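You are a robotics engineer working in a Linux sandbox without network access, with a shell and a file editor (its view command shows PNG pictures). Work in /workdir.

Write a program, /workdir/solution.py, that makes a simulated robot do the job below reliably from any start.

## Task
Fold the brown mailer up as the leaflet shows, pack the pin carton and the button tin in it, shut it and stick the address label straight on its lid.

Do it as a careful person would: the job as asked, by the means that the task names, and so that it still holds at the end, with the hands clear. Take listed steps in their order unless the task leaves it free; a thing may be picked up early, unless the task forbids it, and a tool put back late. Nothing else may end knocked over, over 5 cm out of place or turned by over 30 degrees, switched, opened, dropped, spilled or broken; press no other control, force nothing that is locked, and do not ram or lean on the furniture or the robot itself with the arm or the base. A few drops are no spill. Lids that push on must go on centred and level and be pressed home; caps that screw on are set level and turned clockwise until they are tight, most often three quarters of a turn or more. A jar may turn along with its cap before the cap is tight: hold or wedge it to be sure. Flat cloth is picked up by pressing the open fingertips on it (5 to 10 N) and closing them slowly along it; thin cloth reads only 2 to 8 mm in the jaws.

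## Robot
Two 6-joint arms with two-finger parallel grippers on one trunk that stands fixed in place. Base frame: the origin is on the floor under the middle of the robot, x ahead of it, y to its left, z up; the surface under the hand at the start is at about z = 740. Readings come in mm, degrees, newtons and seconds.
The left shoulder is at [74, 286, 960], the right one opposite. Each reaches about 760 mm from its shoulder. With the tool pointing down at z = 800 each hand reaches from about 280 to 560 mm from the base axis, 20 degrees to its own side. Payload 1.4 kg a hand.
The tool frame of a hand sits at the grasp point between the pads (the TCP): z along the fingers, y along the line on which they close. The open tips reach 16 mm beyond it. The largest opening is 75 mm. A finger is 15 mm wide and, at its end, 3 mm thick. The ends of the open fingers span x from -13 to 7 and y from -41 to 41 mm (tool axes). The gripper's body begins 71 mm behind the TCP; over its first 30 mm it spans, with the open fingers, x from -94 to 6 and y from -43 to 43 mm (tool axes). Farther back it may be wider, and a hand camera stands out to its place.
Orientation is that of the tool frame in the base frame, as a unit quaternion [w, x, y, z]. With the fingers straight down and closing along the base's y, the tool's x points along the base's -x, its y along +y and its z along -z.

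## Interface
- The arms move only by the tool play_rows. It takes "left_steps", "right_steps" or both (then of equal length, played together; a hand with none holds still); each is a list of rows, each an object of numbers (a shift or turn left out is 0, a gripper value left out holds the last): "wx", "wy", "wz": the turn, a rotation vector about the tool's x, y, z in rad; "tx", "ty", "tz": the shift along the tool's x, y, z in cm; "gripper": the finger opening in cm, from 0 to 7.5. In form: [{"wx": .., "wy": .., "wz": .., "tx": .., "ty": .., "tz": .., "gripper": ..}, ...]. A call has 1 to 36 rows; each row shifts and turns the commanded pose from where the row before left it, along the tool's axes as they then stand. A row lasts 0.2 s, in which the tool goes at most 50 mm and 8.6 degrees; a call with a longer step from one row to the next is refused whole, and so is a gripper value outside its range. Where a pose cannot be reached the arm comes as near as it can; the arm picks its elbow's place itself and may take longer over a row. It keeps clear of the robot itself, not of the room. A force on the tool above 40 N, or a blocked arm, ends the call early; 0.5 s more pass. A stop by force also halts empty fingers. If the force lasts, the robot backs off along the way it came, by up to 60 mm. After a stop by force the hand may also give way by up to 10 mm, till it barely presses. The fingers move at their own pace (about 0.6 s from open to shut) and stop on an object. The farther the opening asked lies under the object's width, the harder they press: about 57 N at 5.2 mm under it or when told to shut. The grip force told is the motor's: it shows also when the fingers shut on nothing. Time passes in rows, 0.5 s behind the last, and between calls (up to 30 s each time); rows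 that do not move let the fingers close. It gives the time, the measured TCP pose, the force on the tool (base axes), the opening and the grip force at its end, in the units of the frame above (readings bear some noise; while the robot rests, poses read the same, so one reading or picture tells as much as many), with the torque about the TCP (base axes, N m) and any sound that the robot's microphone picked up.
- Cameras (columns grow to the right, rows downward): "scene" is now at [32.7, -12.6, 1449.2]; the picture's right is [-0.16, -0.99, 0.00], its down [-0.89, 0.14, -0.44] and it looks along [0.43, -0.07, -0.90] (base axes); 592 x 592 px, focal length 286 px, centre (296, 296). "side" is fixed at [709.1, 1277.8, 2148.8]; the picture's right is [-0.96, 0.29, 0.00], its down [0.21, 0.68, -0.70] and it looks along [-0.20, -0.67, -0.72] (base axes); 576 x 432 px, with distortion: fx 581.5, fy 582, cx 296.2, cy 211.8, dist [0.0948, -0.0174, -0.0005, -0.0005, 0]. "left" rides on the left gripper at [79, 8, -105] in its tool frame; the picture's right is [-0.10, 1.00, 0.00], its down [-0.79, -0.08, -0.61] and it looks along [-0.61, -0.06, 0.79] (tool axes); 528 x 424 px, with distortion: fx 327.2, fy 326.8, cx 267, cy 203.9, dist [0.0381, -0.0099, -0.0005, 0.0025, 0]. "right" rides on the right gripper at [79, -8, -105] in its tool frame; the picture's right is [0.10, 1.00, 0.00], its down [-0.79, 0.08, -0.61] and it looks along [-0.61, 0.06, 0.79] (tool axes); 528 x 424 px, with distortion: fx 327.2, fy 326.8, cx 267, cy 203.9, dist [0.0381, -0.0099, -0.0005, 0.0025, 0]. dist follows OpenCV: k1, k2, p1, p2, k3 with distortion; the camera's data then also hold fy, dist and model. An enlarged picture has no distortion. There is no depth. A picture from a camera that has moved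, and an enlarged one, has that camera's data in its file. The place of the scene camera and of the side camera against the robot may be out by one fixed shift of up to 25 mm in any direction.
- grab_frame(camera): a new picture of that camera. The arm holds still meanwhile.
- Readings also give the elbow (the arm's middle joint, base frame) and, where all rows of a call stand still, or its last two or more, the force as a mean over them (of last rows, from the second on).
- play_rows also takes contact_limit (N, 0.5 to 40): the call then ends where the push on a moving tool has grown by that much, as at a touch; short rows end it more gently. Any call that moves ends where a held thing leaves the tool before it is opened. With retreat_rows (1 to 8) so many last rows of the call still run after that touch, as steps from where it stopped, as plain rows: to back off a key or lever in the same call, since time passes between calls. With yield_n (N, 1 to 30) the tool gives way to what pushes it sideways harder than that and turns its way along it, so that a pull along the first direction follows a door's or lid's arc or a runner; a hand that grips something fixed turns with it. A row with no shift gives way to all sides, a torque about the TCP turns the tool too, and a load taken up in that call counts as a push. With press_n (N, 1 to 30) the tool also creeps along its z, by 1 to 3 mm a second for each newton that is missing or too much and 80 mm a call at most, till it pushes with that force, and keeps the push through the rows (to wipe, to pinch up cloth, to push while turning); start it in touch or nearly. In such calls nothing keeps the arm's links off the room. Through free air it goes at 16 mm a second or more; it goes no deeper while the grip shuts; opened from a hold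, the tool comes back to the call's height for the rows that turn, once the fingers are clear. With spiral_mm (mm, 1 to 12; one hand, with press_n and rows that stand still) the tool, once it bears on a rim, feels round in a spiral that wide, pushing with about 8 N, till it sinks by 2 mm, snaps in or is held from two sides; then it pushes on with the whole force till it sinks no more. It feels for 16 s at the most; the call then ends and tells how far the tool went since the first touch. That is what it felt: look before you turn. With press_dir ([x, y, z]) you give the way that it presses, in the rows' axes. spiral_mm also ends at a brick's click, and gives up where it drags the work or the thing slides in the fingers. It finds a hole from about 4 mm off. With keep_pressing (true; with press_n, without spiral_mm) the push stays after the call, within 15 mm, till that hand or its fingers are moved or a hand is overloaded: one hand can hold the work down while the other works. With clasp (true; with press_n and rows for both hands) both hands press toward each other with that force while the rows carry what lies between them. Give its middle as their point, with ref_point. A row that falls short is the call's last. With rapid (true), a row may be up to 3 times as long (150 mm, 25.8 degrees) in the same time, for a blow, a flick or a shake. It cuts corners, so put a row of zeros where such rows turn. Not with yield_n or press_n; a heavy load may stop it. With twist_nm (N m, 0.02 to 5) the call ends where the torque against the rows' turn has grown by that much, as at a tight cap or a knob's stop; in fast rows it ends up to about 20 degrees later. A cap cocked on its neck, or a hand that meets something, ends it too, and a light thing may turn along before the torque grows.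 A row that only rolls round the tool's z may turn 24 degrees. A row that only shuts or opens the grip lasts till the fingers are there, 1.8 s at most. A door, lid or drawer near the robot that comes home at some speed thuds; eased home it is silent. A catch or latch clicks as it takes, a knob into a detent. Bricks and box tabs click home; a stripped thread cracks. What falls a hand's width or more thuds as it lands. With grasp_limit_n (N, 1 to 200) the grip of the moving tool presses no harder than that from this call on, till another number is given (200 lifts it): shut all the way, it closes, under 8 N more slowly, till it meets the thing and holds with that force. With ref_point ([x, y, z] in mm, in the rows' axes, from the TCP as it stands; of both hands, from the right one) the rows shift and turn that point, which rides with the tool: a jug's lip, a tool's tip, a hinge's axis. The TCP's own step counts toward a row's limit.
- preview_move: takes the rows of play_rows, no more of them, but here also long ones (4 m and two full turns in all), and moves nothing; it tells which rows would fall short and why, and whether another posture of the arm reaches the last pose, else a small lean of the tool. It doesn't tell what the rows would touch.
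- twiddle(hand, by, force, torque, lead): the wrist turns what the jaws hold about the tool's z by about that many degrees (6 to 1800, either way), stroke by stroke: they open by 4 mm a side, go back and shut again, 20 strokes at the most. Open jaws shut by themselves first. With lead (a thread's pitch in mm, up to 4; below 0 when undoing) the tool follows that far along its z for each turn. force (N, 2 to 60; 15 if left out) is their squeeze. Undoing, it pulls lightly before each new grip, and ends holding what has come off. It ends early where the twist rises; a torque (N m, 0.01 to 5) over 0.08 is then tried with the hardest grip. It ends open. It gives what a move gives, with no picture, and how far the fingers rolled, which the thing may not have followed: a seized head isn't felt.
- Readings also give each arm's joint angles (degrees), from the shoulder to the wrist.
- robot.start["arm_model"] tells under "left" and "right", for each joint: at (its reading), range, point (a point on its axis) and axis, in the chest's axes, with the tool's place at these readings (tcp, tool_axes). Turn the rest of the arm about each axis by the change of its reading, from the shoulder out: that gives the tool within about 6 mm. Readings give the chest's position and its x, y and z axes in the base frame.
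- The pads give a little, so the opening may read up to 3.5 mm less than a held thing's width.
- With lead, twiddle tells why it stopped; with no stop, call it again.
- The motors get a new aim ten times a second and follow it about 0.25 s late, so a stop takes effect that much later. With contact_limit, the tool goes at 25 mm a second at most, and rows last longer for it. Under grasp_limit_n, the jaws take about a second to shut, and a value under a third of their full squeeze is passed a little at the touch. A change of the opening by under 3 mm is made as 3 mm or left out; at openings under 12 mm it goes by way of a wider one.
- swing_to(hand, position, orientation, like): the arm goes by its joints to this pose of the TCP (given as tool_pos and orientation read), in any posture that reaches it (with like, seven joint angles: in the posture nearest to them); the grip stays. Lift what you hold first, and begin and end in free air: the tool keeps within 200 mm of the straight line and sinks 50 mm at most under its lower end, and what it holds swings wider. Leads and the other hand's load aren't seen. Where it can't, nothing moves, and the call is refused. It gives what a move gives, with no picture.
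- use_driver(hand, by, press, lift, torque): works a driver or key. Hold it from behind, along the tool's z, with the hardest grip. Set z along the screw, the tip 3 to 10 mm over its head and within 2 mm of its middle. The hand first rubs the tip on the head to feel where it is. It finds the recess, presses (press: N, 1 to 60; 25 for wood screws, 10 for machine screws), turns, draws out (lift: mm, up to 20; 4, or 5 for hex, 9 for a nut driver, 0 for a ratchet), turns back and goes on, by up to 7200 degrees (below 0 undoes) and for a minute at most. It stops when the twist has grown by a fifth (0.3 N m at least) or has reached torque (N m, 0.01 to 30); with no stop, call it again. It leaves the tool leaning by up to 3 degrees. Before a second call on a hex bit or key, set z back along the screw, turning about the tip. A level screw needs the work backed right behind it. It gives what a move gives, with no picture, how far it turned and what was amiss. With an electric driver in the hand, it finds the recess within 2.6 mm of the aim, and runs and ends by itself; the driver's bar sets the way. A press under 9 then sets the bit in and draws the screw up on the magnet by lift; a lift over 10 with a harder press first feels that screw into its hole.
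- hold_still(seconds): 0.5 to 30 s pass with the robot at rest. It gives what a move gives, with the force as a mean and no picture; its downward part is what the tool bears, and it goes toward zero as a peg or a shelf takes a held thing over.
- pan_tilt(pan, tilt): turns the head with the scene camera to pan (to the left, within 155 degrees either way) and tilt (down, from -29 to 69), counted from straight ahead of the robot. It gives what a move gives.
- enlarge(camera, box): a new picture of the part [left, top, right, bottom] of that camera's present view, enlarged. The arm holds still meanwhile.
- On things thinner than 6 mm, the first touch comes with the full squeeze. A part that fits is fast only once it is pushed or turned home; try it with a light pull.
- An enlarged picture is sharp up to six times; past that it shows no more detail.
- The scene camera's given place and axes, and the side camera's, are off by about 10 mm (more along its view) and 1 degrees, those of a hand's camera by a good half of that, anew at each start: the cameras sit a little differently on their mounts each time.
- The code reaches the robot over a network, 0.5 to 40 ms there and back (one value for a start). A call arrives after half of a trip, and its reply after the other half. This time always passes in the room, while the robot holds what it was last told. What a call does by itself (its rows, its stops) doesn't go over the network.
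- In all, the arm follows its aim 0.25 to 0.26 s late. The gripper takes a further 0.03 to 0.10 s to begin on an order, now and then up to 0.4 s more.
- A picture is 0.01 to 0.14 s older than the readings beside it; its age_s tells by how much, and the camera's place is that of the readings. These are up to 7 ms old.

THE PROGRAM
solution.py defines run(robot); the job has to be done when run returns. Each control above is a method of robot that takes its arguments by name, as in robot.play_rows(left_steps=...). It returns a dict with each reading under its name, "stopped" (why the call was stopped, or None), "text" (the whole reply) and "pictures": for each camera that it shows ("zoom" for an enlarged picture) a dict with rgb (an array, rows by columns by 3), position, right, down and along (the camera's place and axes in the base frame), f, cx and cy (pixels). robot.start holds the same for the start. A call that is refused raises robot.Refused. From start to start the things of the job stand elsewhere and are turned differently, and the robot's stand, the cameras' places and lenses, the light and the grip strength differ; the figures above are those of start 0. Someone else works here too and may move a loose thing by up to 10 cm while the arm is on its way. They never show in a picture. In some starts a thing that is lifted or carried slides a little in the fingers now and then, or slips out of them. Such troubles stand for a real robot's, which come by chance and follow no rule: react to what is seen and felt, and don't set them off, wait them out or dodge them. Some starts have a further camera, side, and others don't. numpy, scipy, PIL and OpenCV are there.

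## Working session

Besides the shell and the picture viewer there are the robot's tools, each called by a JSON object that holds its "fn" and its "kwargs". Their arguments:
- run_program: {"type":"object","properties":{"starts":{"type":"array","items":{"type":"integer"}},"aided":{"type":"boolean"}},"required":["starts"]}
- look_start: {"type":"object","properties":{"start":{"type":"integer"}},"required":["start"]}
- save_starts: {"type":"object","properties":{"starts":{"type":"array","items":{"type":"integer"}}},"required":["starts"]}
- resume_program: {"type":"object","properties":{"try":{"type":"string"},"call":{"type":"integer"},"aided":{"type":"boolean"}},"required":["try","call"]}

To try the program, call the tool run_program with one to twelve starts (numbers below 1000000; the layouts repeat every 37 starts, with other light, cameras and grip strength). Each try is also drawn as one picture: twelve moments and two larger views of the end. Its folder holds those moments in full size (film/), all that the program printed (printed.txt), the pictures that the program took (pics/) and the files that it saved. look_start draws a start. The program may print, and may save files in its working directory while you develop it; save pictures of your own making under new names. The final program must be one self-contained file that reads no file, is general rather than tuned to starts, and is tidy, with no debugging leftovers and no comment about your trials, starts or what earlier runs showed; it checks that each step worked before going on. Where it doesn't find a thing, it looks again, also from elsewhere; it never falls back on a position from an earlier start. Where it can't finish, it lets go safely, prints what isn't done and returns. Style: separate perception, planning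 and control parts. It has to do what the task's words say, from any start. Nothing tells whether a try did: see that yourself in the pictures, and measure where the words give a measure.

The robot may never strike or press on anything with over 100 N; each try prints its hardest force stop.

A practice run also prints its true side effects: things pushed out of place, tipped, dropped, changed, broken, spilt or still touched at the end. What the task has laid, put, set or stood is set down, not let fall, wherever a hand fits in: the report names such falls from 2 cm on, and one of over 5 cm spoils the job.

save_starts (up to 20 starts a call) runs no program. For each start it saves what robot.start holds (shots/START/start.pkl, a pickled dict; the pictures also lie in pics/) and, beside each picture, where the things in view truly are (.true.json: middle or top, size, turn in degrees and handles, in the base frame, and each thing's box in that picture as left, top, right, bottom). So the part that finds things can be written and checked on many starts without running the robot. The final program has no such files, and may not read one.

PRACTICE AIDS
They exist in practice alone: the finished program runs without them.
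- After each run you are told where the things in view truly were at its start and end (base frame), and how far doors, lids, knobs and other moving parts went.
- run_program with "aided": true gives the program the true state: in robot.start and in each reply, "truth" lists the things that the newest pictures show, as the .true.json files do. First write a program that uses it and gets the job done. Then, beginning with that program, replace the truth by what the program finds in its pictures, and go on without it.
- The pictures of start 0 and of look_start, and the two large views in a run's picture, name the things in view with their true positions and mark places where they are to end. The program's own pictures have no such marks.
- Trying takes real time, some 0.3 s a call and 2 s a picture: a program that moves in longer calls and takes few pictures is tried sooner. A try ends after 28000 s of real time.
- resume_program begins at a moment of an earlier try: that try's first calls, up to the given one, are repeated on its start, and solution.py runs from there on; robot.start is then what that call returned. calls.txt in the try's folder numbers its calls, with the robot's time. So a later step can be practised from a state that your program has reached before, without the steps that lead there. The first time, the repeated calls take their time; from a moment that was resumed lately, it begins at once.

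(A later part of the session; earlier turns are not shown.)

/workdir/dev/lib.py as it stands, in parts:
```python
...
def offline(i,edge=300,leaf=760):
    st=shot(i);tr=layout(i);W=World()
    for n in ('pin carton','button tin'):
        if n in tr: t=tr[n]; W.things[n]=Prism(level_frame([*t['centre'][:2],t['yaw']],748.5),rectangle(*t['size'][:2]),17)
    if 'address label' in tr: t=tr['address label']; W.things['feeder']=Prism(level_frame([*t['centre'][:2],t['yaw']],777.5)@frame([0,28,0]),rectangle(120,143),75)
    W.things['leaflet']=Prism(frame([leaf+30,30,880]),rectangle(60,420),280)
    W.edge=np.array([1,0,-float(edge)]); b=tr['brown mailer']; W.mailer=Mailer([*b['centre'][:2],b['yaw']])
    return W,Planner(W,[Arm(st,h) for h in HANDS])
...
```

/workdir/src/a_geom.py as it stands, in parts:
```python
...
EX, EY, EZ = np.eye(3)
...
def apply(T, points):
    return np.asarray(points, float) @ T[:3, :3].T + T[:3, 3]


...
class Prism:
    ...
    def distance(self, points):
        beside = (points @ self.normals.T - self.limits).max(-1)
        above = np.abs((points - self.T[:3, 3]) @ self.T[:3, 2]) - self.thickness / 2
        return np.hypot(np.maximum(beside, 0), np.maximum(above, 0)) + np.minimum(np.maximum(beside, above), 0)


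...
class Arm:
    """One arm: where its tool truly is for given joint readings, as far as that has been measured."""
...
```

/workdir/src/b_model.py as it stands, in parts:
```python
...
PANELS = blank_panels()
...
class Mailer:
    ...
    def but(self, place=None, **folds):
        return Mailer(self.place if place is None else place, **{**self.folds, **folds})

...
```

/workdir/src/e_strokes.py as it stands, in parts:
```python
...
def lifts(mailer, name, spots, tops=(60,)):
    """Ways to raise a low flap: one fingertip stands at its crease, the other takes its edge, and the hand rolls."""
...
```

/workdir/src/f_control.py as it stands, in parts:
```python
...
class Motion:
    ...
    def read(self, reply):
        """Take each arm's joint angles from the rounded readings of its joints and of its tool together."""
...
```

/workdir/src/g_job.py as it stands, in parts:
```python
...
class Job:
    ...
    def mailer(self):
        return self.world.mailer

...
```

```bash
cd /workdir && cat src/f_control.py src/g_job.py dev/h.py dev/lib.py exp/t1.py; cat /tmp/a.py
```

```text
# =========================================================================== control: moving the arms

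class Motion:
    """Plays joint paths as rows, allowing for the joints' friction, and keeps the arms' state up to date."""

    DRAG = np.radians([0.04, 0.18, 0.1, 0.42, 0.5, 0.55])

    def __init__(self, robot):
        self.robot = robot
        self.arms = [Arm(robot.start, hand) for hand in HANDS]
        self.command = {hand: tool_frame(robot.start, hand) for hand in HANDS}
        self.asked = {arm.hand: arm.opening for arm in self.arms}
        self.bias = {hand: np.zeros(6) for hand in HANDS}
        self.lead = {hand: np.zeros(6) for hand in HANDS}
        self.reply = robot.start

    def read(self, reply):
        """Take each arm's joint angles from the rounded readings of its joints and of its tool together."""
        self.reply = reply
        for arm in self.arms:
            rough, told = np.radians(reply[arm.hand + "_joint angles"])[JOINTS], tool_frame(reply, arm.hand)
            T, points, axes = linkage(rough, arm.side)
            J = np.vstack([np.cross(axes, T[:3, 3] - points).T / 80, axes.T, np.eye(6)])
            miss = np.r_[(told[:3, 3] - T[:3, 3]) / 80, rotvec(told[:3, :3] @ T[:3, :3].T), np.zeros(6)]
            q = rough + np.linalg.lstsq(J, miss, rcond=None)[0]
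            arm.way = np.clip(arm.way + (q - arm.q) / np.radians(0.2), -1, 1)
            arm.q, arm.opening = q, reply[arm.hand + "_gripper_width"]

    def rebase(self, arm):
        """After a stop the robot's command lies where the tool is."""
        self.command[arm.hand] = tool_frame(self.reply, arm.hand)
        self.bias[arm.hand], self.lead[arm.hand] = np.zeros(6), np.zeros(6)
        self.asked[arm.hand] = None
        arm.aim = arm.q.copy()

    def row(self, arm, q, opening):
        hand, limit = arm.hand, np.radians(0.3)
        self.lead[hand] = np.clip(self.lead[hand] + 2 * (q - arm.aim), -self.DRAG, self.DRAG)
        goal = linkage(np.clip(q + self.lead[hand] + self.bias[hand], LOW + limit, HIGH - limit), arm.side)[0]
        far, angle = gap(self.command[hand], goal)
        goal = blend(self.command[hand], goal, 1 / max(1, far / 49, angle / 8.4))
        step = inverse(self.command[hand]) @ goal
        self.command[hand], arm.aim = goal, np.array(q)
        row = dict(zip(("wx", "wy", "wz", "tx", "ty", "tz"), map(float, np.r_[rotvec(step), step[:3, 3] / 10])))
        if opening is not None and opening != self.asked[hand]:
            self.asked[hand] = opening
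            row["gripper"] = float(np.clip(opening / 10, 0, 7.5))
        return row

    def play(self, tracks, **options):
        """Play each arm's track of (joint readings, opening); False if the robot stopped early."""
        count = max(len(track) for track in tracks.values())
        tracks = {arm: track + track[-1:] * (count - len(track)) for arm, track in tracks.items()}
        size = int(np.ceil(count / np.ceil(count / 36)))
        for first in range(0, count, size):
            rows = {arm.hand + "_steps": [self.row(arm, *row) for row in track[first:first + size]]
                    for arm, track in tracks.items()}
            self.read(self.robot.play_rows(**rows, **options))
            if self.reply["stopped"] or "is now the measured" in self.reply["text"]:
                for arm in tracks:
                    self.rebase(arm)
                return False
        return True

    def settle(self, arm, within=0.8):
        """Trim the command of an arm that stands in free air until its tool is where it was sent."""
        for _ in range(3):
            miss = arm.aimed[:3, 3] - arm.pose[:3, 3]
            if norm(miss) < within:
                return
            T, points, axes = linkage(arm.q, arm.side)
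            J = np.cross(axes, T[:3, 3] - points).T[:, :3]
            trim = np.linalg.solve(J.T @ J + 400 * np.eye(3), J.T @ miss)
            bias, lead = self.bias[arm.hand], self.lead[arm.hand]
            bias[:3] = np.clip(bias[:3] + trim, -0.04, 0.04)
            lead[:3] = np.clip(lead[:3] + trim, -self.DRAG[:3], self.DRAG[:3])
            self.play({arm: [(arm.aim, None)] * 2})

    def track(self, arm, steps, base):
        """Rows for steps given against base; the fingers move along with the tool, by 4 mm or more at a time."""
        here, track = arm.aimed, []
        opening = arm.opening if self.asked[arm.hand] is None else self.asked[arm.hand]
        for step in steps:
            rows, slack = arm.reach(between(here, base @ step.pose, step.pace, 6))
            if slack.min() < -3:
                raise Trouble(f"the {arm.hand} arm cannot reach")
            stages = max(1, int(abs(step.opening - opening) / 4))
            shares = np.floor(np.arange(1, len(rows) + 1) / len(rows) * stages + 0.5) / stages
            track += list(zip(rows, step.opening - (1 - shares) * (step.opening - opening)))
            track += track[-1:] * round(step.wait / 0.2)
            here, opening = base @ step.pose, step.opening
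        return track

    def follow(self, arm, steps, base):
        """Take a hand through steps; False if the robot stopped early."""
        return all(self.play({arm: self.track(arm, list(part), base)}, grasp_limit_n=squeeze)
                   for squeeze, part in groupby(steps, lambda step: step.squeeze))


# =========================================================================== control: the job

class Job:
    """Does the steps one after the other, and looks after each whether it has worked."""

    def __init__(self, robot):
        self.motion = Motion(robot)
        self.arms = self.motion.arms
        self.world = World()
        self.planner = Planner(self.world, self.arms)

    @property
    def mailer(self):
        return self.world.mailer

    def travel(self, arm, goal, opening, load=None):
        """Take an arm through free air to the joint readings goal."""
        for _ in range(3):
            if np.abs(goal - arm.aim).max() < 1e-3:
                return
            rows = self.planner.path(arm, goal, max(opening, arm.opening), load)
            if self.motion.play({arm: [(q, opening) for q in [*rows, goal]]}):
                return
        raise Trouble(f"the {arm.hand} arm is blocked")

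    def park(self, arm):
        self.travel(arm, self.planner.parked(arm), 75)

    def approach(self, arm, stroke, base):
        first = stroke.work[0]
        self.travel(arm, arm.reach(base @ first.pose)[0], first.opening)
        self.motion.settle(arm)

    def leave(self, arm, stroke, base):
        for first in (0, len(stroke.leave) // 2, -1):
            if self.motion.follow(arm, stroke.leave[first:], base):
                return

    def perform(self, plan):
        """Do a stroke, with the other hand holding the mailer or out of the way."""
        base = self.mailer.base
        if plan.hold:
            self.park(plan.arm)
            self.approach(plan.helper, plan.hold, base)
            self.motion.follow(plan.helper, plan.hold.work[1:], base)
        else:
            self.park(self.planner.other(plan.arm))
        self.approach(plan.arm, plan.stroke, base)
        self.motion.follow(plan.arm, plan.stroke.work[1:], base)
        self.leave(plan.arm, plan.stroke, base)
        self.world.mailer = plan.stroke.leave[-1].shape or self.mailer
        if plan.hold:
            self.park(plan.arm)
            self.leave(plan.helper, plan.hold, base)

    def achieve(self, what, done, ways, tries=4):
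        """Repeat the strokes that ways gives until done says so, sliding the mailer to where they can be made."""
        slides = 0
        while not done():
            if tries == 0 or slides > 12:
                raise Trouble(what + " did not work")
            strokes, holds = ways()
            plan = self.planner.here(strokes, holds)
            if plan:
                tries -= 1
                self.perform(plan)
            else:
                slides += 1
                plan, place = self.planner.drag(self.planner.route(strokes, holds), presses(self.mailer))
                self.perform(plan)
                self.world.mailer = self.mailer.but(place)
            self.look()

    def raise_wall(self, name):
        if name == "front":
            edges = [(x, 57.6) for x in (-65, -35, 35, 65)]
            grips = [(x, 32, heading, pitch) for x in (-110, -60, 60, 110) for heading in (0, 180) for pitch in (0, 25, 45)]
        else:
            edges = [(x, 55.3) for x in (-109, 109)]
            grips = [(x, 38, heading, pitch) for x, heading in ((-122, 0), (122, 180)) for pitch in (46, 50)]
        self.achieve(f"lifting the {name} wall", lambda: self.mailer[name] > 30,
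                     lambda: (lifts(self.mailer, name, edges), ()), 6)
        self.achieve(f"folding the {name} wall", lambda: self.mailer[name] > 78,
                     lambda: (pinch_folds(self.mailer, name, grips, (150,) if name == "front" else (143,)), ()))

# ---- dev harness
import pickle,time,re,base64,zlib,io
np.set_printoptions(suppress=True,linewidth=200,precision=1)
CAL={1:([0.07,-0.01,0.36,3.23,0.05,-3.15,-0.43,0.37,0.23,6.5,1.9,3.8,26.9,-3.3,-2.],[0.01,-0.08,0.41,-1.35,-0.31,3.97,0.36,-0.06,0.21,-3.8,6.7,-0.1,9.3,-6.3,-0.1]),
9:([-0.15,0.01,-0.08,-1.3,-0.35,-0.18,0.01,0.24,0.24,-1.8,-2.9,-1.9,8.,-1.4,-0.5],[-0.79,-0.17,0.67,-0.85,-2.54,0.03,-0.2,-0.32,-0.17,-3.2,0.5,8.5,13.6,-4.9,-0.6]),
28:([0.46,0.14,-0.11,-2.08,-0.43,1.72,0.28,-0.09,-0.14,0.1,-2.5,1.3,7.5,4.9,0.8],[-0.04,-0.21,0.01,1.6,0.8,-2.35,-0.62,0.2,-0.08,5.2,-1.,-1.2,19.,2.5,-3.8])}
NM={'front wall':'front','back wall':'back','lid':'lid','tuck flap':'tuck'}
for a,b in (('left','L'),('right','R')):
    NM.update({a+' outer wall':'outer'+b,a+' wall top':'top'+b,a+' inner wall':'inner'+b,a+' back ear':'back_ear'+b,a+' front ear':'front_ear'+b,a+' lid wing':'wing'+b})
def sh(f): return ' '.join(f"{k.replace('front_ear','fe').replace('back_ear','be').replace('outer','o').replace('inner','i').replace('top','t').replace('wing','w')}={v:.0f}" for k,v in f.items() if abs(v)>1.5)
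class Spy:
    def __init__(s,r): s.r=r; s.start=r.start; s.n=0; s.tr={}; s.ang={}; s.note(r.start); s.ims=[]; s.cams={}; s.t=0
    def note(s,r):
        s.seen={}; s.t=r.get('time_s',getattr(s,'t',0))
        for t in r.get('truth',[]):
            s.tr[t['name']]=t
            if t['name'][13:] in NM: s.seen[NM[t['name'][13:]]]=t['now']
        s.ang.update(s.seen)
    def __getattr__(s,k):
        def f(**kw):
            s.n+=1; r=getattr(s.r,k)(**kw); s.note(r)
            if k=='play_rows':
                ex=[l for l in r['text'].split('\n') if l and not re.match(r'(left_|right_|time_s|chest|head|left joints|right joints|truth|stops so far)',l)]
                if ex: print('   !',s.n,str(ex)[:230])
            return r
        return f
    def mailer(s):
        b=s.tr['brown mailer']; return Mailer([*b['centre'][:2],b['yaw']],**s.ang)
    def pic(s,tag,cams=('scene','side'),c=None,rad=200):
        c=apply(s.mailer().base,[0,20,50]) if c is None else c
        for cam in cams:
            if cam in HANDS: im=s.grab_frame(camera=cam)['pictures'][cam]['rgb']
            else:
                if cam not in s.cams:
                    try: s.cams[cam]=s.grab_frame(camera=cam)['pictures'][cam]
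                    except Exception: s.cams[cam]=None
                p=s.cams[cam]
                if p is None: continue
                d=c-p['position'];z=d@p['along'];u=d@p['right']/z*p['f']+p['cx'];v=d@p['down']/z*p['f']+p['cy'];w=rad/z*p['f']
                im=s.enlarge(camera=cam,box=[int(u-w),int(v-w*.75),int(u+w),int(v+w*.75)])['pictures']['zoom']['rgb']
            im=cv2.cvtColor(im,cv2.COLOR_RGB2BGR);h=im.shape[0];k=min(h,int(im.shape[1]*.75));im=cv2.resize(im[(h-k)//2:(h+k)//2],(400,300),interpolation=cv2.INTER_AREA)
            cv2.putText(im,tag,(3,14),0,.5,(0,255,255),1);s.ims.append(im)
    def done(s):
        if s.ims:
            n=min(4,len(s.ims))
            ims=s.ims+[0*s.ims[0]]*(-len(s.ims)%n);cv2.imwrite('m.png',np.vstack([np.hstack(ims[i:i+n]) for i in range(0,len(ims),n)]))
class P_(pickle.Pickler):
    def persistent_id(s,o):
        if isinstance(o,Spy): return 'spy'
        if isinstance(o,type) and globals().get(o.__name__) is o and o.__module__==__name__: return o.__name__
class U_(pickle.Unpickler):
    def persistent_load(s,k): return s.spy if k=='spy' else globals()[k]
STATE=None; VERBOSE=False; PICS=None
def stepwise(mo,spy):
    f=Motion.follow
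    def follow(self,arm,steps,base,**kw):
        if not VERBOSE or len(steps)>30: return f(self,arm,steps,base,**kw)
        for st in steps:
            old=dict(spy.ang); ok=f(self,arm,[st],base,**kw); r=self.reply; m=spy.mailer(); iB=inverse(m.base)
            print(f"    {spy.n} {arm.hand[0]} tip={apply(iB@arm.pose,TIP).round()} e={(iB[:3,:3]@(apply(arm.pose,TIP)-apply(arm.aimed,TIP))).round()} F={(iB[:3,:3]@r[arm.hand+'_ft_force']).round()} w={arm.opening:.0f}/{r[arm.hand+'_finger_force']:.0f} B={apply(inverse(base),m.base[:3,3])[:2].round()},{wrap(m.place[2]-bearing(base[:3,0])):.0f},{spy.tr['brown mailer']['tilt']}",sh({k:v for k,v in spy.seen.items() if abs(v-old.get(k,0))>1}))
            if PICS: spy.pic(str(spy.n),PICS)
            if not ok: return False
        return True
    Motion.follow=follow
class DevJob(Job):
    def save(s,tag=''):
        b=io.BytesIO(); r=s.motion.reply; s.motion.reply={k:v for k,v in r.items() if k!='pictures'}
        P_(b).dump((s.__dict__,s.spy.n,s.spy.tr,s.spy.ang)); open(f'ck{s.spy.n}.txt','w').write('STATE='+repr(base64.b64encode(zlib.compress(b.getvalue())))+'\n')
    def perform(s,plan,*a,**k):
        T=plan.stroke.poses[0]; print(f"  do {plan.arm.hand} z={T[:3,2].round(1)} at={T[:3,3].round()} n={len(plan.stroke.steps)}",'hold '+str(plan.hold.poses[2][:3,3].round()) if plan.hold else '',f'cpu={time.process_time():.0f}')
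        return Job.perform(s,plan,*a,**k)
class TruthJob(DevJob):
    def setup(s,start):
        for a,c in zip(s.arms,CAL[start]):
            a.offsets=np.radians(c[:6]); a.mount_error=np.r_[np.radians(c[6:9]),c[9:12]]; a.shift=np.array(c[12:]); a.LEAN=small_frame(np.radians([-.12,-.8,-.12,0,0,0]))
        tr=s.spy.tr; W=s.world
        for n in ('pin carton','button tin'):
            t=tr[n]; W.things[n]=Prism(level_frame([*t['centre'][:2],t['yaw']],748.5),rectangle(*t['size'][:2]),17)
        t=tr['address label']; W.things['feeder']=Prism(level_frame([*t['centre'][:2],t['yaw']],777.5)@frame([0,28,0]),rectangle(120,143),75)
        W.things['leaflet']=Prism(frame([790,30,880]),rectangle(60,420),280)
        W.edge=np.array([1,0,-285.]); W.mailer=s.spy.mailer()
    def look(s):
        for _ in range(1): s.spy.grab_frame(camera='scene')
        s.world.mailer=s.spy.mailer(); print(f"#{s.spy.n} t={s.spy.t:.0f}",s.mailer.place,sh(s.mailer.folds)); s.save()
def run(robot):
    spy=Spy(robot); job=JOB(spy); job.spy=spy; t0=time.time(); stepwise(job.motion,spy)
    if STATE:
        u=U_(io.BytesIO(zlib.decompress(base64.b64decode(STATE)))); u.spy=spy
        d,spy.n,tr,ang=u.load(); job.__dict__.update(d); spy.tr={**tr,**spy.tr}; spy.ang={**ang,**spy.ang}
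    try: main(job,spy)
    except Exception:
        import traceback; print(traceback.format_exc()[-700:])
    spy.done(); print('real',round(time.time()-t0),'cpu',round(time.process_time()))
import sys,pickle,re,glob,json,time
for _f in sorted(glob.glob('/workdir/src/*.py')): exec(compile(open(_f).read(),_f,'exec'))
np.set_printoptions(suppress=True,linewidth=200,precision=1)
def layout(i):
    o={}
    for f in glob.glob(f'/workdir/shots/{i}/pics/*.true.json'):
        d=json.load(open(f)); d=d if isinstance(d,list) else d.get('things',d)
        for t in d: o[t['name']]=t
    return o
def shot(i): return pickle.load(open(f'/workdir/shots/{i}/start.pkl','rb'))
def offline(i,edge=300,leaf=760):
    st=shot(i);tr=layout(i);W=World()
    for n in ('pin carton','button tin'):
        if n in tr: t=tr[n]; W.things[n]=Prism(level_frame([*t['centre'][:2],t['yaw']],748.5),rectangle(*t['size'][:2]),17)
    if 'address label' in tr: t=tr['address label']; W.things['feeder']=Prism(level_frame([*t['centre'][:2],t['yaw']],777.5)@frame([0,28,0]),rectangle(120,143),75)
    W.things['leaflet']=Prism(frame([leaf+30,30,880]),rectangle(60,420),280)
    W.edge=np.array([1,0,-float(edge)]); b=tr['brown mailer']; W.mailer=Mailer([*b['centre'][:2],b['yaw']])
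    return W,Planner(W,[Arm(st,h) for h in HANDS])
def settle_plan(W,P,ways,say=True):
    for k in range(8):
        t=time.time();s,h=ways(W.mailer);p=P.here(s,h)
        if p:
            if say: print(' ok',p.arm.hand,p.stroke.poses[0][:3,2],p.stroke.poses[0][:3,3],W.mailer.place,'hold' if p.hold else '',p.hold.poses[2][:3,3] if p.hold else '',round(time.time()-t,1))
            return p
        r=P.route(s,h);p,pl=P.drag(r,presses(W.mailer))
        if say: print('   drag',p.arm.hand,pl,'of',r[-1],round(time.time()-t,1))
        W.mailer=W.mailer.but(pl)
    raise Trouble('drags')
JOB=TruthJob
def main(j,spy):
    j.setup(28)
    j.raise_wall('front'); spy.pic('front')
    j.raise_wall('back'); spy.pic('back')
exec(open('/workdir/dev/lib.py').read())
W,P=offline(28,285)
fg=[(x, 32, heading, pitch) for x in (-110, -60, 60, 110) for heading in (0, 180) for pitch in (0, 25, 45)]
bg=[(x, 38, heading, pitch) for x, heading in ((-122, 0), (122, 180)) for pitch in (46, 50)]
for w,f in ((lambda m:(lifts(m,'front',[(x, 57.6) for x in (-65, -35, 35, 65)]),()),dict(front=34)),(lambda m:(pinch_folds(m,'front',fg,(150,)),()),dict(front=87)),
 (lambda m:(lifts(m,'back',[(x, 55.3) for x in (-109, 109)]),()),dict(back=40)),(lambda m:(pinch_folds(m,'back',bg,(143,)),()),dict(back=83))):
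    p=settle_plan(W,P,w); t=time.time();print(len(P.path(p.arm,p.arm.reach(W.mailer.base@p.stroke.poses[0])[0],70)) if not setattr(P.other(p.arm),'aim',P.parked(P.other(p.arm))) else 0,time.time()-t); W.mailer=W.mailer.but(**f)
```

View /workdir/start0/pics/000_scene.png

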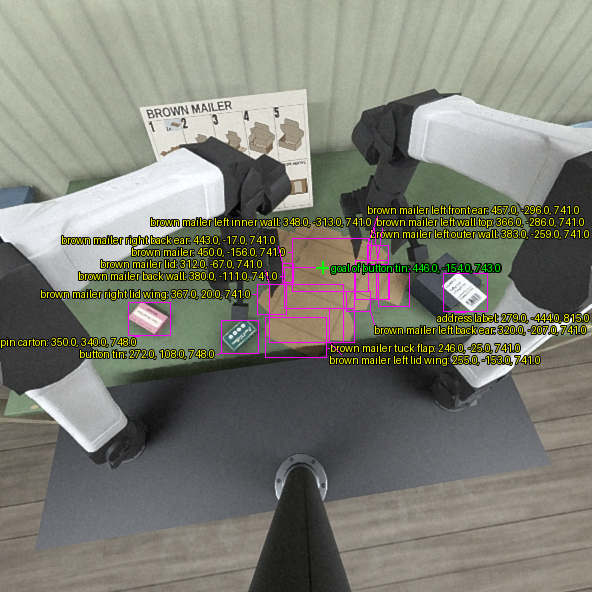

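```bash
cd /workdir && ls pics old runs/003_start1 runs/003_start1/pics | head -100; cat dev/flat.py; cat start0/pics/000_scene.true.json 2>/dev/null | head -c 3000
```

```text
old:
exp
src

pics:

runs/003_start1:
calls.txt
film
film.png
pics
printed.txt
solution.py

runs/003_start1/pics:
000_left.json
000_left.png
000_right.json
000_right.png
000_scene.json
000_scene.png
000_side.json
000_side.png
001_zoom.json
001_zoom.png
002_zoom.json
002_zoom.png
003_zoom.json
003_zoom.png
004_zoom.json
004_zoom.png
005_zoom.json
005_zoom.png
006_zoom.json
006_zoom.png
007_zoom.json
007_zoom.png
import numpy as np, cv2, pickle
from scipy.spatial.transform import Rotation as Rot
from scipy.optimize import least_squares
from scipy.ndimage import map_coordinates
HALF=[(0,-111.4+10),(7,-111.4+7.5),(11,-111.4),(89.9,-111.4),(90,-109.5),(115,-108.5),(140.3,-95),(140.3,-61),(137,-57.6),None,(137,-55.6),(151.2,-55.6),(151.2,-51.5),(215.3,-49),(215.3,-38.5),None,(215.3,-19),(215.3,19),None,(215.3,38.5),(215.3,49),(151.2,51.5),(151.2,55.6),(140,55.6),None,(137,57.6),(140.3,61),(140.3,95),(115,109),(90,110.5),None,(86,115.8),(92,117.1),(100,121.1),(108,127.3),(118,138.6),(131.4,158),(131.4,193.3),(82.4,210.6),(82.4,216.6),(77.5,216.6),(77.5,247),(75.7,256),(70.5,263.5),(63,267.5),(55,268.7),(0,268.7)]
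def samples(step=4):
    P=[];N=[];I=[]
    for k,(a,b) in enumerate(zip(HALF,HALF[1:])):
        if a is None or b is None: continue
        a=np.array(a,float);b=np.array(b,float);L=np.linalg.norm(b-a);d=(b-a)/L;n=np.array([d[1],-d[0]])
        m=max(1,int(L/step))
        for t in (np.arange(m)+.5)/m:
            for s in (1,-1):
                P.append(np.r_[(a+t*(b-a))*[s,1],0]);N.append(np.r_[n*[s,1],0]);I.append(k)
    return np.array(P),np.array(N),np.array(I)
def camT(p):
    T=np.eye(4);R=np.stack([p['right'],p['down'],p['along']],1);u,_,v=np.linalg.svd(R);T[:3,:3]=u@v;T[:3,3]=p['position'];return T
def proj(p,T,P):
    c=(P-T[:3,3])@T[:3,:3];x=c[...,0]/c[...,2];y=c[...,1]/c[...,2]
    if 'dist' in p:
        k1,k2,p1,p2,k3=p['dist'];r=x*x+y*y;g=1+k1*r+k2*r*r
        g=np.where(r>2,1,g)
        x,y=x*g+2*p1*x*y+p2*(r+2*x*x),y*g+p1*(r+2*y*y)+2*p2*x*y
    return np.stack([x*p['f']+p['cx']-.5,y*p.get('fy',p['f'])+p['cy']-.5],-1)
def exp(v):
    T=np.eye(4);T[:3,:3]=Rot.from_rotvec(v[:3]).as_matrix();T[:3,3]=v[3:];return T
def log(T): return np.r_[Rot.from_matrix(T[:3,:3]).as_rotvec(),T[:3,3]]
def pose(r,h):
    T=np.eye(4); w,x,y,z=r[h+'_orientation']; T[:3,:3]=Rot.from_quat([x,y,z,w]).as_matrix(); T[:3,3]=r[h+'_tool_pos']; return T
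def fit(p,B,T=None):
    T=camT(p) if T is None else T
    P,N,I=samples();P=P@B[:3,:3].T+B[:3,3];N=N@B[:3,:3].T
    im=cv2.GaussianBlur(p['rgb'].astype('f4'),(0,0),.7);H,W=im.shape[:2]
    F=im[...,0]-0.5*im[...,1];chrom=(im[...,0]-im[...,2])/(im.sum(-1)+30);rg=(im[...,0]-im[...,1])/(im.sum(-1)+30)
    for rng in (40,30,20,12,8,5,3,3,2):
        uv=proj(p,T,P);tn=proj(p,T,P+np.cross([0,0,1],N)*.1)-uv;n=np.stack([tn[:,1],-tn[:,0]],1);n/=np.linalg.norm(n,axis=1)[:,None]
        sc=np.sum((proj(p,T,P+N*.1)-uv)*n,1)*10;n*=np.sign(sc)[:,None];sc=abs(sc)
        s=np.arange(-rng-1,rng+1.01,.5);Q=uv[:,None]+s[None,:,None]*n[:,None]
        f=map_coordinates(F,[Q[...,1],Q[...,0]],order=1,cval=np.nan);g=np.nan_to_num(f[:,:-2]-f[:,2:])
        o=Q[:,1:-1]+5*n[:,None]; g=g*(map_coordinates(im[...,1]-im[...,2],[o[...,1],o[...,0]],order=1)>8)
        k=np.clip(g.argmax(1),1,g.shape[1]-2);i=np.arange(len(k));a,b,c=g[i,k-1],g[i,k],g[i,k+1]
        off=s[k+1]+.5*np.clip((a-c)/(2*(a-2*b+c)-1e-6),-1,1);ok=(b>7)&(((P-T[:3,3])@T[:3,2])>20)
        tg=uv+off[:,None]*n
        r=least_squares(lambda v:np.r_[np.sum((proj(p,T@exp(v),P[ok])-tg[ok])*n[ok],1)],np.zeros(6),x_scale=[.01]*3+[3]*3,loss='cauchy',f_scale=rng/6)
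        T=T@exp(r.x)
    res=-r.fun/sc[ok]
    return T,I[ok],res,r.fun,(np.sum(N*(T[:3,3]-P),1)>0)[ok]
```

```bash
cd /workdir && python3 -c "
import cv2,glob
for f in sorted(glob.glob('runs/003_start1/pics/*zoom.png')+glob.glob('runs/004_start1/pics/*.png')): print(f,cv2.imread(f).shape)
"; python3 - <<'E'
import json,glob
d=json.load(open(sorted(glob.glob('/workdir/shots/28/pics/*.true.json'))[2]))
for t in (d if isinstance(d,list) else d.get('things',d)): print(t)
E
```

```text
runs/003_start1/pics/001_zoom.png (592, 592, 3)
runs/003_start1/pics/002_zoom.png (592, 592, 3)
runs/003_start1/pics/003_zoom.png (592, 592, 3)
runs/003_start1/pics/004_zoom.png (592, 592, 3)
runs/003_start1/pics/005_zoom.png (592, 592, 3)
runs/003_start1/pics/006_zoom.png (592, 592, 3)
runs/003_start1/pics/007_zoom.png (592, 592, 3)
runs/004_start1/pics/000_left.png (424, 528, 3)
runs/004_start1/pics/000_right.png (424, 528, 3)
runs/004_start1/pics/000_scene.png (592, 592, 3)
runs/004_start1/pics/000_side.png (432, 576, 3)
runs/004_start1/pics/004_left.png (424, 528, 3)
runs/004_start1/pics/012_left.png (424, 528, 3)
runs/004_start1/pics/016_left.png (424, 528, 3)
runs/004_start1/pics/019_left.png (424, 528, 3)
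runs/004_start1/pics/023_left.png (424, 528, 3)
runs/004_start1/pics/027_left.png (424, 528, 3)
runs/004_start1/pics/030_left.png (424, 528, 3)
runs/004_start1/pics/034_left.png (424, 528, 3)
runs/004_start1/pics/038_left.png (424, 528, 3)
runs/004_start1/pics/044_right.png (424, 528, 3)
runs/004_start1/pics/052_right.png (424, 528, 3)
runs/004_start1/pics/056_right.png (424, 528, 3)
runs/004_start1/pics/060_right.png (424, 528, 3)
runs/004_start1/pics/063_right.png (424, 528, 3)
runs/004_start1/pics/067_right.png (424, 528, 3)
runs/004_start1/pics/071_right.png (424, 528, 3)
runs/004_start1/pics/074_right.png (424, 528, 3)
runs/004_start1/pics/078_right.png (424, 528, 3)
runs/004_start1/pics/082_zoom.png (592, 592, 3)
runs/004_start1/pics/083_zoom.png (592, 592, 3)
runs/004_start1/pics/084_zoom.png (592, 592, 3)
{'name': 'brown mailer', 'centre': [403.0, -1.0, 741.0], 'size': [186.0, 108.0, 3.0], 'yaw': -98.0, 'tilt': 0, 'foot_top_z': [740.0, 743.0], 'box': [261, 344, 332, 387]}
{'name': 'pin carton', 'centre': [676.0, 223.0, 748.0], 'size': [90.0, 52.0, 17.0], 'yaw': -140.0, 'tilt': 0, 'foot_top_z': [740.0, 757.0]}
{'name': 'brown mailer inside', 'top': [406.0, -2.0, 743.0], 'size': [142.0, 81.0], 'yaw': -98.0}
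{'name': 'button tin', 'centre': [388.0, 336.0, 748.0], 'size': [80.0, 50.0, 17.0], 'yaw': 18.0, 'tilt': 0, 'foot_top_z': [740.0, 757.0], 'box': [162, 357, 184, 388]}
{'name': 'address label', 'centre': [608.0, -337.0, 815.0], 'size': [60.0, 85.0, 0.0], 'yaw': -78.0, 'tilt': 0, 'foot_top_z': [814.0, 816.0], 'box': [397, 290, 415, 301]}
{'name': 'brown mailer right front ear', 'centre': [307.0, -103.0, 741.0], 'handles': [[308.0, -122.0, 741.0]], 'moves': 'turns', 'axis': [-0.99, 0.13, 0.0], 'pivot': [308.0, -79.0, 741.0], 'now': -0.0, 'shut_open': [90.0, 0.0], 'box': [329, 388, 349, 409]}
{'name': 'brown mailer left front ear', 'centre': [337.0, 122.0, 741.0], 'handles': [[343.0, 140.0, 741.0]], 'moves': 'turns', 'axis': [0.99, -0.13, 0.0], 'pivot': [331.0, 99.0, 741.0], 'now': -0.0, 'shut_open': [90.0, 0.0], 'box': [240, 379, 262, 401]}
{'name': 'brown mailer right outer wall', 'centre': [386.0, -123.0, 741.0], 'moves': 'turns', 'axis': [-0.99, 0.13, 0.0], 'pivot': [390.0, -94.0, 741.0], 'now': -0.0, 'shut_open': [90.0, 0.0], 'box': [331, 350, 354, 390]}
{'name': 'brown mailer left wall top', 'centre': [423.0, 152.0, 741.0], 'moves': 'turns', 'axis': [0.99, -0.13, 0.0], 'pivot': [422.0, 149.0, 741.0], 'now': 0.0, 'shut_open': [90.0, 0.0], 'box': [237, 343, 248, 377]}
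{'name': 'brown mailer left inner wall', 'centre': [427.0, 184.0, 741.0], 'handles': [[430.0, 204.0, 741.0]], 'moves': 'turns', 'axis': [0.99, -0.13, 0.0], 'pivot': [423.0, 155.0, 741.0], 'now': 0.0, 'shut_open': [90.0, 0.0], 'box': [217, 342, 246, 376]}
{'name': 'brown mailer left outer wall', 'centre': [419.0, 120.0, 741.0], 'moves': 'turns', 'axis': [0.99, -0.13, 0.0], 'pivot': [415.0, 91.0, 741.0], 'now': -0.0, 'shut_open': [90.0, 0.0], 'box': [239, 342, 268, 380]}
{'name': 'brown mailer right wall top', 'centre': [382.0, -155.0, 741.0], 'moves': 'turns', 'axis': [-0.99, 0.13, 0.0], 'pivot': [383.0, -151.0, 741.0], 'now': 0.0, 'shut_open': [90.0, 0.0], 'box': [353, 353, 356, 389]}
{'name': 'brown mailer front wall', 'centre': [321.0, 10.0, 741.0], 'moves': 'turns', 'axis': [0.13, 0.99, 0.0], 'pivot': [349.0, 6.0, 741.0], 'now': -0.0, 'shut_open': [90.0, 0.0], 'box': [257, 380, 330, 410]}
{'name': 'brown mailer right inner wall', 'centre': [378.0, -186.0, 741.0], 'handles': [[375.0, -207.0, 741.0]], 'moves': 'turns', 'axis': [-0.99, 0.13, 0.0], 'pivot': [382.0, -158.0, 741.0], 'now': 0.0, 'shut_open': [90.0, 0.0], 'box': [355, 356, 379, 390]}
{'name': 'brown mailer right back ear', 'centre': [468.0, -125.0, 741.0], 'handles': [[462.0, -142.0, 741.0]], 'moves': 'turns', 'axis': [-0.99, 0.13, 0.0], 'pivot': [474.0, -101.0, 741.0], 'now': 0.0, 'shut_open': [90.0, 0.0], 'box': [331, 334, 349, 351]}
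{'name': 'brown mailer left back ear', 'centre': [498.0, 101.0, 741.0], 'handles': [[497.0, 119.0, 741.0]], 'moves': 'turns', 'axis': [0.99, -0.13, 0.0], 'pivot': [497.0, 77.0, 741.0], 'now': 0.0, 'shut_open': [90.0, 0.0], 'box': [253, 328, 272, 344]}
```

View /workdir/runs/004_start1/pics/082_zoom.png

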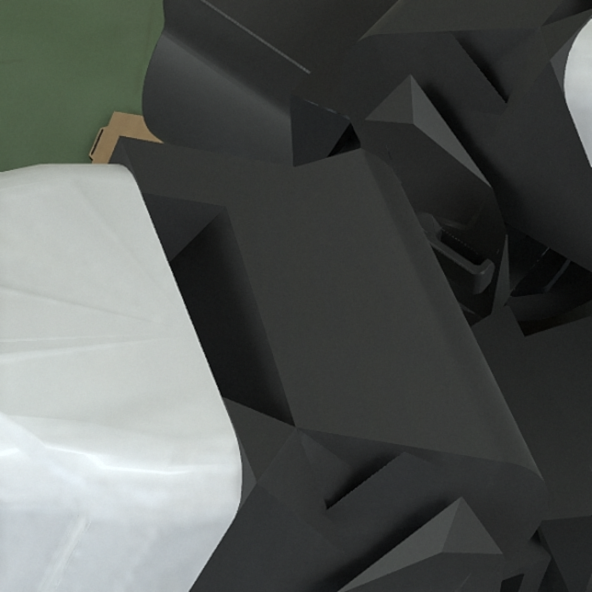

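```bash
cd /workdir && ls runs/025_start28 runs/021_start28 old/exp old/src; cat runs/025_start28/printed.txt | cut -c1-220 | tail -40
```

```text
old/exp:
e10.py
e2.py
e3.py
e4.py
e5.py
e6.py
e7.py
e8.py
e9.py
h.py

old/src:
a_geom.py
b_model.py
e_control.py

runs/021_start28:
calls.txt
film
film.png
m.png
pics
printed.txt
solution.py
state.txt

runs/025_start28:
calls.txt
film
film.png
printed.txt
solution.py
state.txt
to100 0 113.3 {'back_earR': 97.4}  
   rel 116.9 {'back_earR': 51.1}  
to100 5 124.7 {'back_earR': 98.4}  
   rel 128.3 {'back_earR': 53.7}  
to100 10 136.3 {'back_earR': 98.3, 'back': 1.4}  
   rel 139.9 {'back_earR': 55.5}  
to100 20 149.6 {'back_earR': 98.3}  
   rel 153.3 {'back_earR': 56.4}  
to100 50 169.4 {'back_earR': 98.1, 'back': 1.3}  
   rel 173.1 {'back_earR': 56.5}  
to130 15 183.6 {'back_earR': 128.7}  
   rel 187.2 {'back_earR': 72.3}  
to130 50 204.3 {'back_earR': 128.3}  
   rel 207.9 {'back_earR': 75.9}  
to55 30 219.0 {'back_earR': 54.6}  
   rel 222.0 {'back_earR': 74.9}  
to40 0 227.8 {'back_earR': 39.9}  
   rel 230.8 {'back_earR': 73.1}  
to40 30 243.3 {'back_earR': 39.2}  
   rel 246.3 {'back_earR': 71.4}  
to130 0 253.1 {'back_earR': 128.7}  
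   rel 256.7 {'back_earR': 74.4}  
real 229.02539014816284
```

```bash
cd /workdir && cat dev/mont.py; python3 -c "
import cv2,glob,numpy as np
fs=sorted(glob.glob('runs/003_start1/pics/*zoom.png'))+sorted(glob.glob('runs/004_start1/pics/*zoom.png'))
ims=[cv2.resize(cv2.imread(f),(200,200),interpolation=cv2.INTER_AREA) for f in fs]
cv2.imwrite('/tmp/m.png',np.vstack([np.hstack(ims[:5]),np.hstack(ims[5:])]))
"
```

```text
import sys,cv2,numpy as np
def mont(files,out,cols=3,w=None,labels=None):
    ims=[cv2.imread(f) if isinstance(f,str) else f for f in files]
    W=w or max(i.shape[1] for i in ims)
    ims=[cv2.resize(i,(W,int(i.shape[0]*W/i.shape[1])),interpolation=cv2.INTER_AREA if W<i.shape[1] else cv2.INTER_CUBIC) for i in ims]
    H=max(i.shape[0] for i in ims)
    rows=(len(ims)+cols-1)//cols
    M=np.zeros((rows*H,cols*W,3),np.uint8)
    for k,i in enumerate(ims):
        r,c=divmod(k,cols); M[r*H:r*H+i.shape[0],c*W:(c+1)*W]=i
        lab=labels[k] if labels else ('/'.join(files[k].split('/')[-3:]) if isinstance(files[k],str) else str(k))
        cv2.putText(M,lab,(c*W+3,r*H+14),cv2.FONT_HERSHEY_SIMPLEX,0.45,(0,255,255),1)
    cv2.imwrite(out,M)
if __name__=='__main__':
    mont(sys.argv[4:],sys.argv[1],int(sys.argv[2]),int(sys.argv[3]))
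```

View /tmp/m.png

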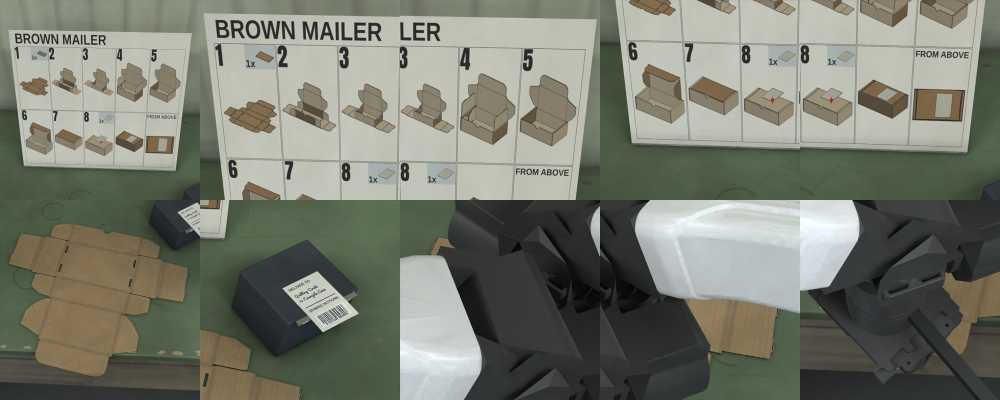

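```bash
cd /workdir && python3 -c "
import cv2,glob,numpy as np
fs=sorted(glob.glob('runs/003_start1/pics/*zoom.png'))
ims=[cv2.imread(f) for f in fs]
cv2.imwrite('/tmp/m.png',np.vstack([np.hstack([ims[1][130:500],ims[2][130:500]]),np.hstack([ims[3][110:450],ims[4][110:450]])]))
"
```

```text
(no output)
```

View /tmp/m.png

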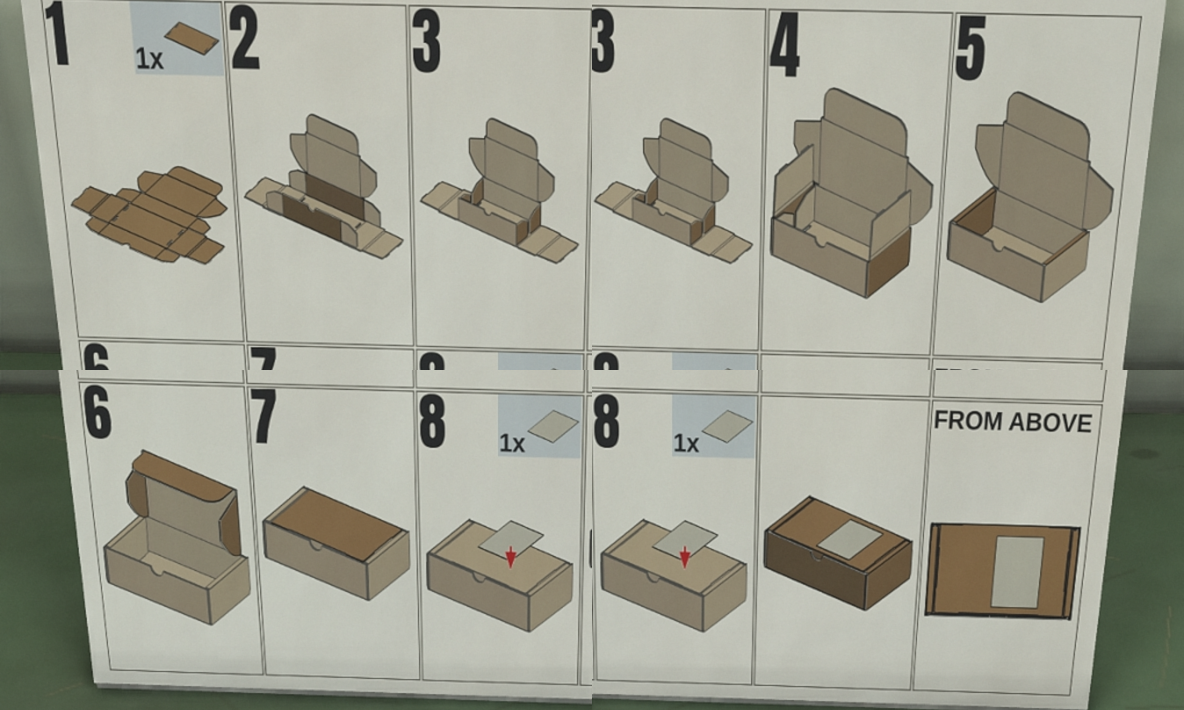

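```bash
cd /workdir && cat >> dev/lib.py <<'E'
def selfcheck(st,m,side=1):
    """clearance of the hand alone against the mailer through a stroke"""
    out=[]
    for s in st.steps:
        f=Arm.FINGER[:,:3]+s.opening/2*EY; h=np.vstack([np.stack([f,f*[1,-1,1]],1).reshape(-1,3),Arm.PALM[:,:3]]); p=apply(s.pose,h); R=Arm.RADII[:len(h)]
        sh=s.shape or m; idx=np.arange(len(Arm.RADII))[st.kept_clear]; idx=idx[idx<len(h)]
        d=np.array([(so.distance(p[idx])-R[idx]) for so in sh.solids]); a,b=np.unravel_index(d.argmin(),d.shape)
        out.append(f"{d.min():.0f}:{list(PANELS)[a]}/{idx[b]}")
    return ' '.join(out)
E
cat > /tmp/a.py <<'E'
exec(open('/workdir/dev/lib.py').read())
W,P=offline(28,285)
m=W.mailer.but(front=87)
for s in lifts(m,'back',[(109,55.3)]): print(selfcheck(s,m))
m=W.mailer
for s in lifts(m,'back',[(109,55.3)]): print(selfcheck(s,m))
E
python3 /tmp/a.py
```

```text
144:front/34 92:back_earR/45 79:back_earR/45 79:back_earR/45 63:front/43 28:front_earR/43 1:front/49 4:front_earR/43 43:front/43 109:front/34
144:front/43 91:back/49 78:back/49 78:back/49 63:front/43 27:front/43 -3:front_earR/40 3:front_earR/40 43:front/43 110:front/43
128:back/49 68:back/49 55:back/49 55:back/49 56:back/49 25:front/40 -12:front_earR/37 -0:front_earR/40 43:front/43 108:front/43
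142:front_earR/36 92:lid/34 79:lid/34 79:lid/34 63:front/39 27:front/42 -6:front_earR/46 4:front/42 42:front_earR/39 107:front_earR/36
144:front/45 93:back_earR/43 80:back_earR/43 80:back_earR/43 63:front/45 24:front/36 -12:front/36 -4:front/36 43:front/45 110:front/45
132:innerR/49 74:innerR/49 62:innerR/49 62:innerR/49 61:innerR/49 24:front/39 -14:front/36 -4:front/39 44:front/42 108:front/45
152:back_earR/45 92:back_earR/45 79:back_earR/45 79:back_earR/45 74:outerR/40 55:outerR/40 26:outerR/40 43:outerR/40 86:outerR/40 150:outerR/40
151:back/49 91:back/49 78:back/49 78:back/49 75:outerR/43 55:outerR/43 26:outerR/43 43:outerR/43 86:outerR/43 151:outerR/43
128:back/49 68:back/49 55:back/49 55:back/49 56:back/49 51:base/49 25:base/43 42:base/43 84:base/43 129:lid/49
152:lid/34 92:lid/34 79:lid/34 79:lid/34 74:base/36 55:base/36 26:base/36 43:outerR/45 86:base/36 150:base/36
153:back_earR/43 93:back_earR/43 80:back_earR/43 80:back_earR/43 75:outerR/45 55:outerR/45 26:outerR/45 43:outerR/45 86:outerR/45 151:outerR/45
132:innerR/49 74:innerR/49 62:innerR/49 62:innerR/49 61:innerR/49 52:outerR/45 25:outerR/45 42:outerR/45 84:outerR/45 142:innerR/49
```

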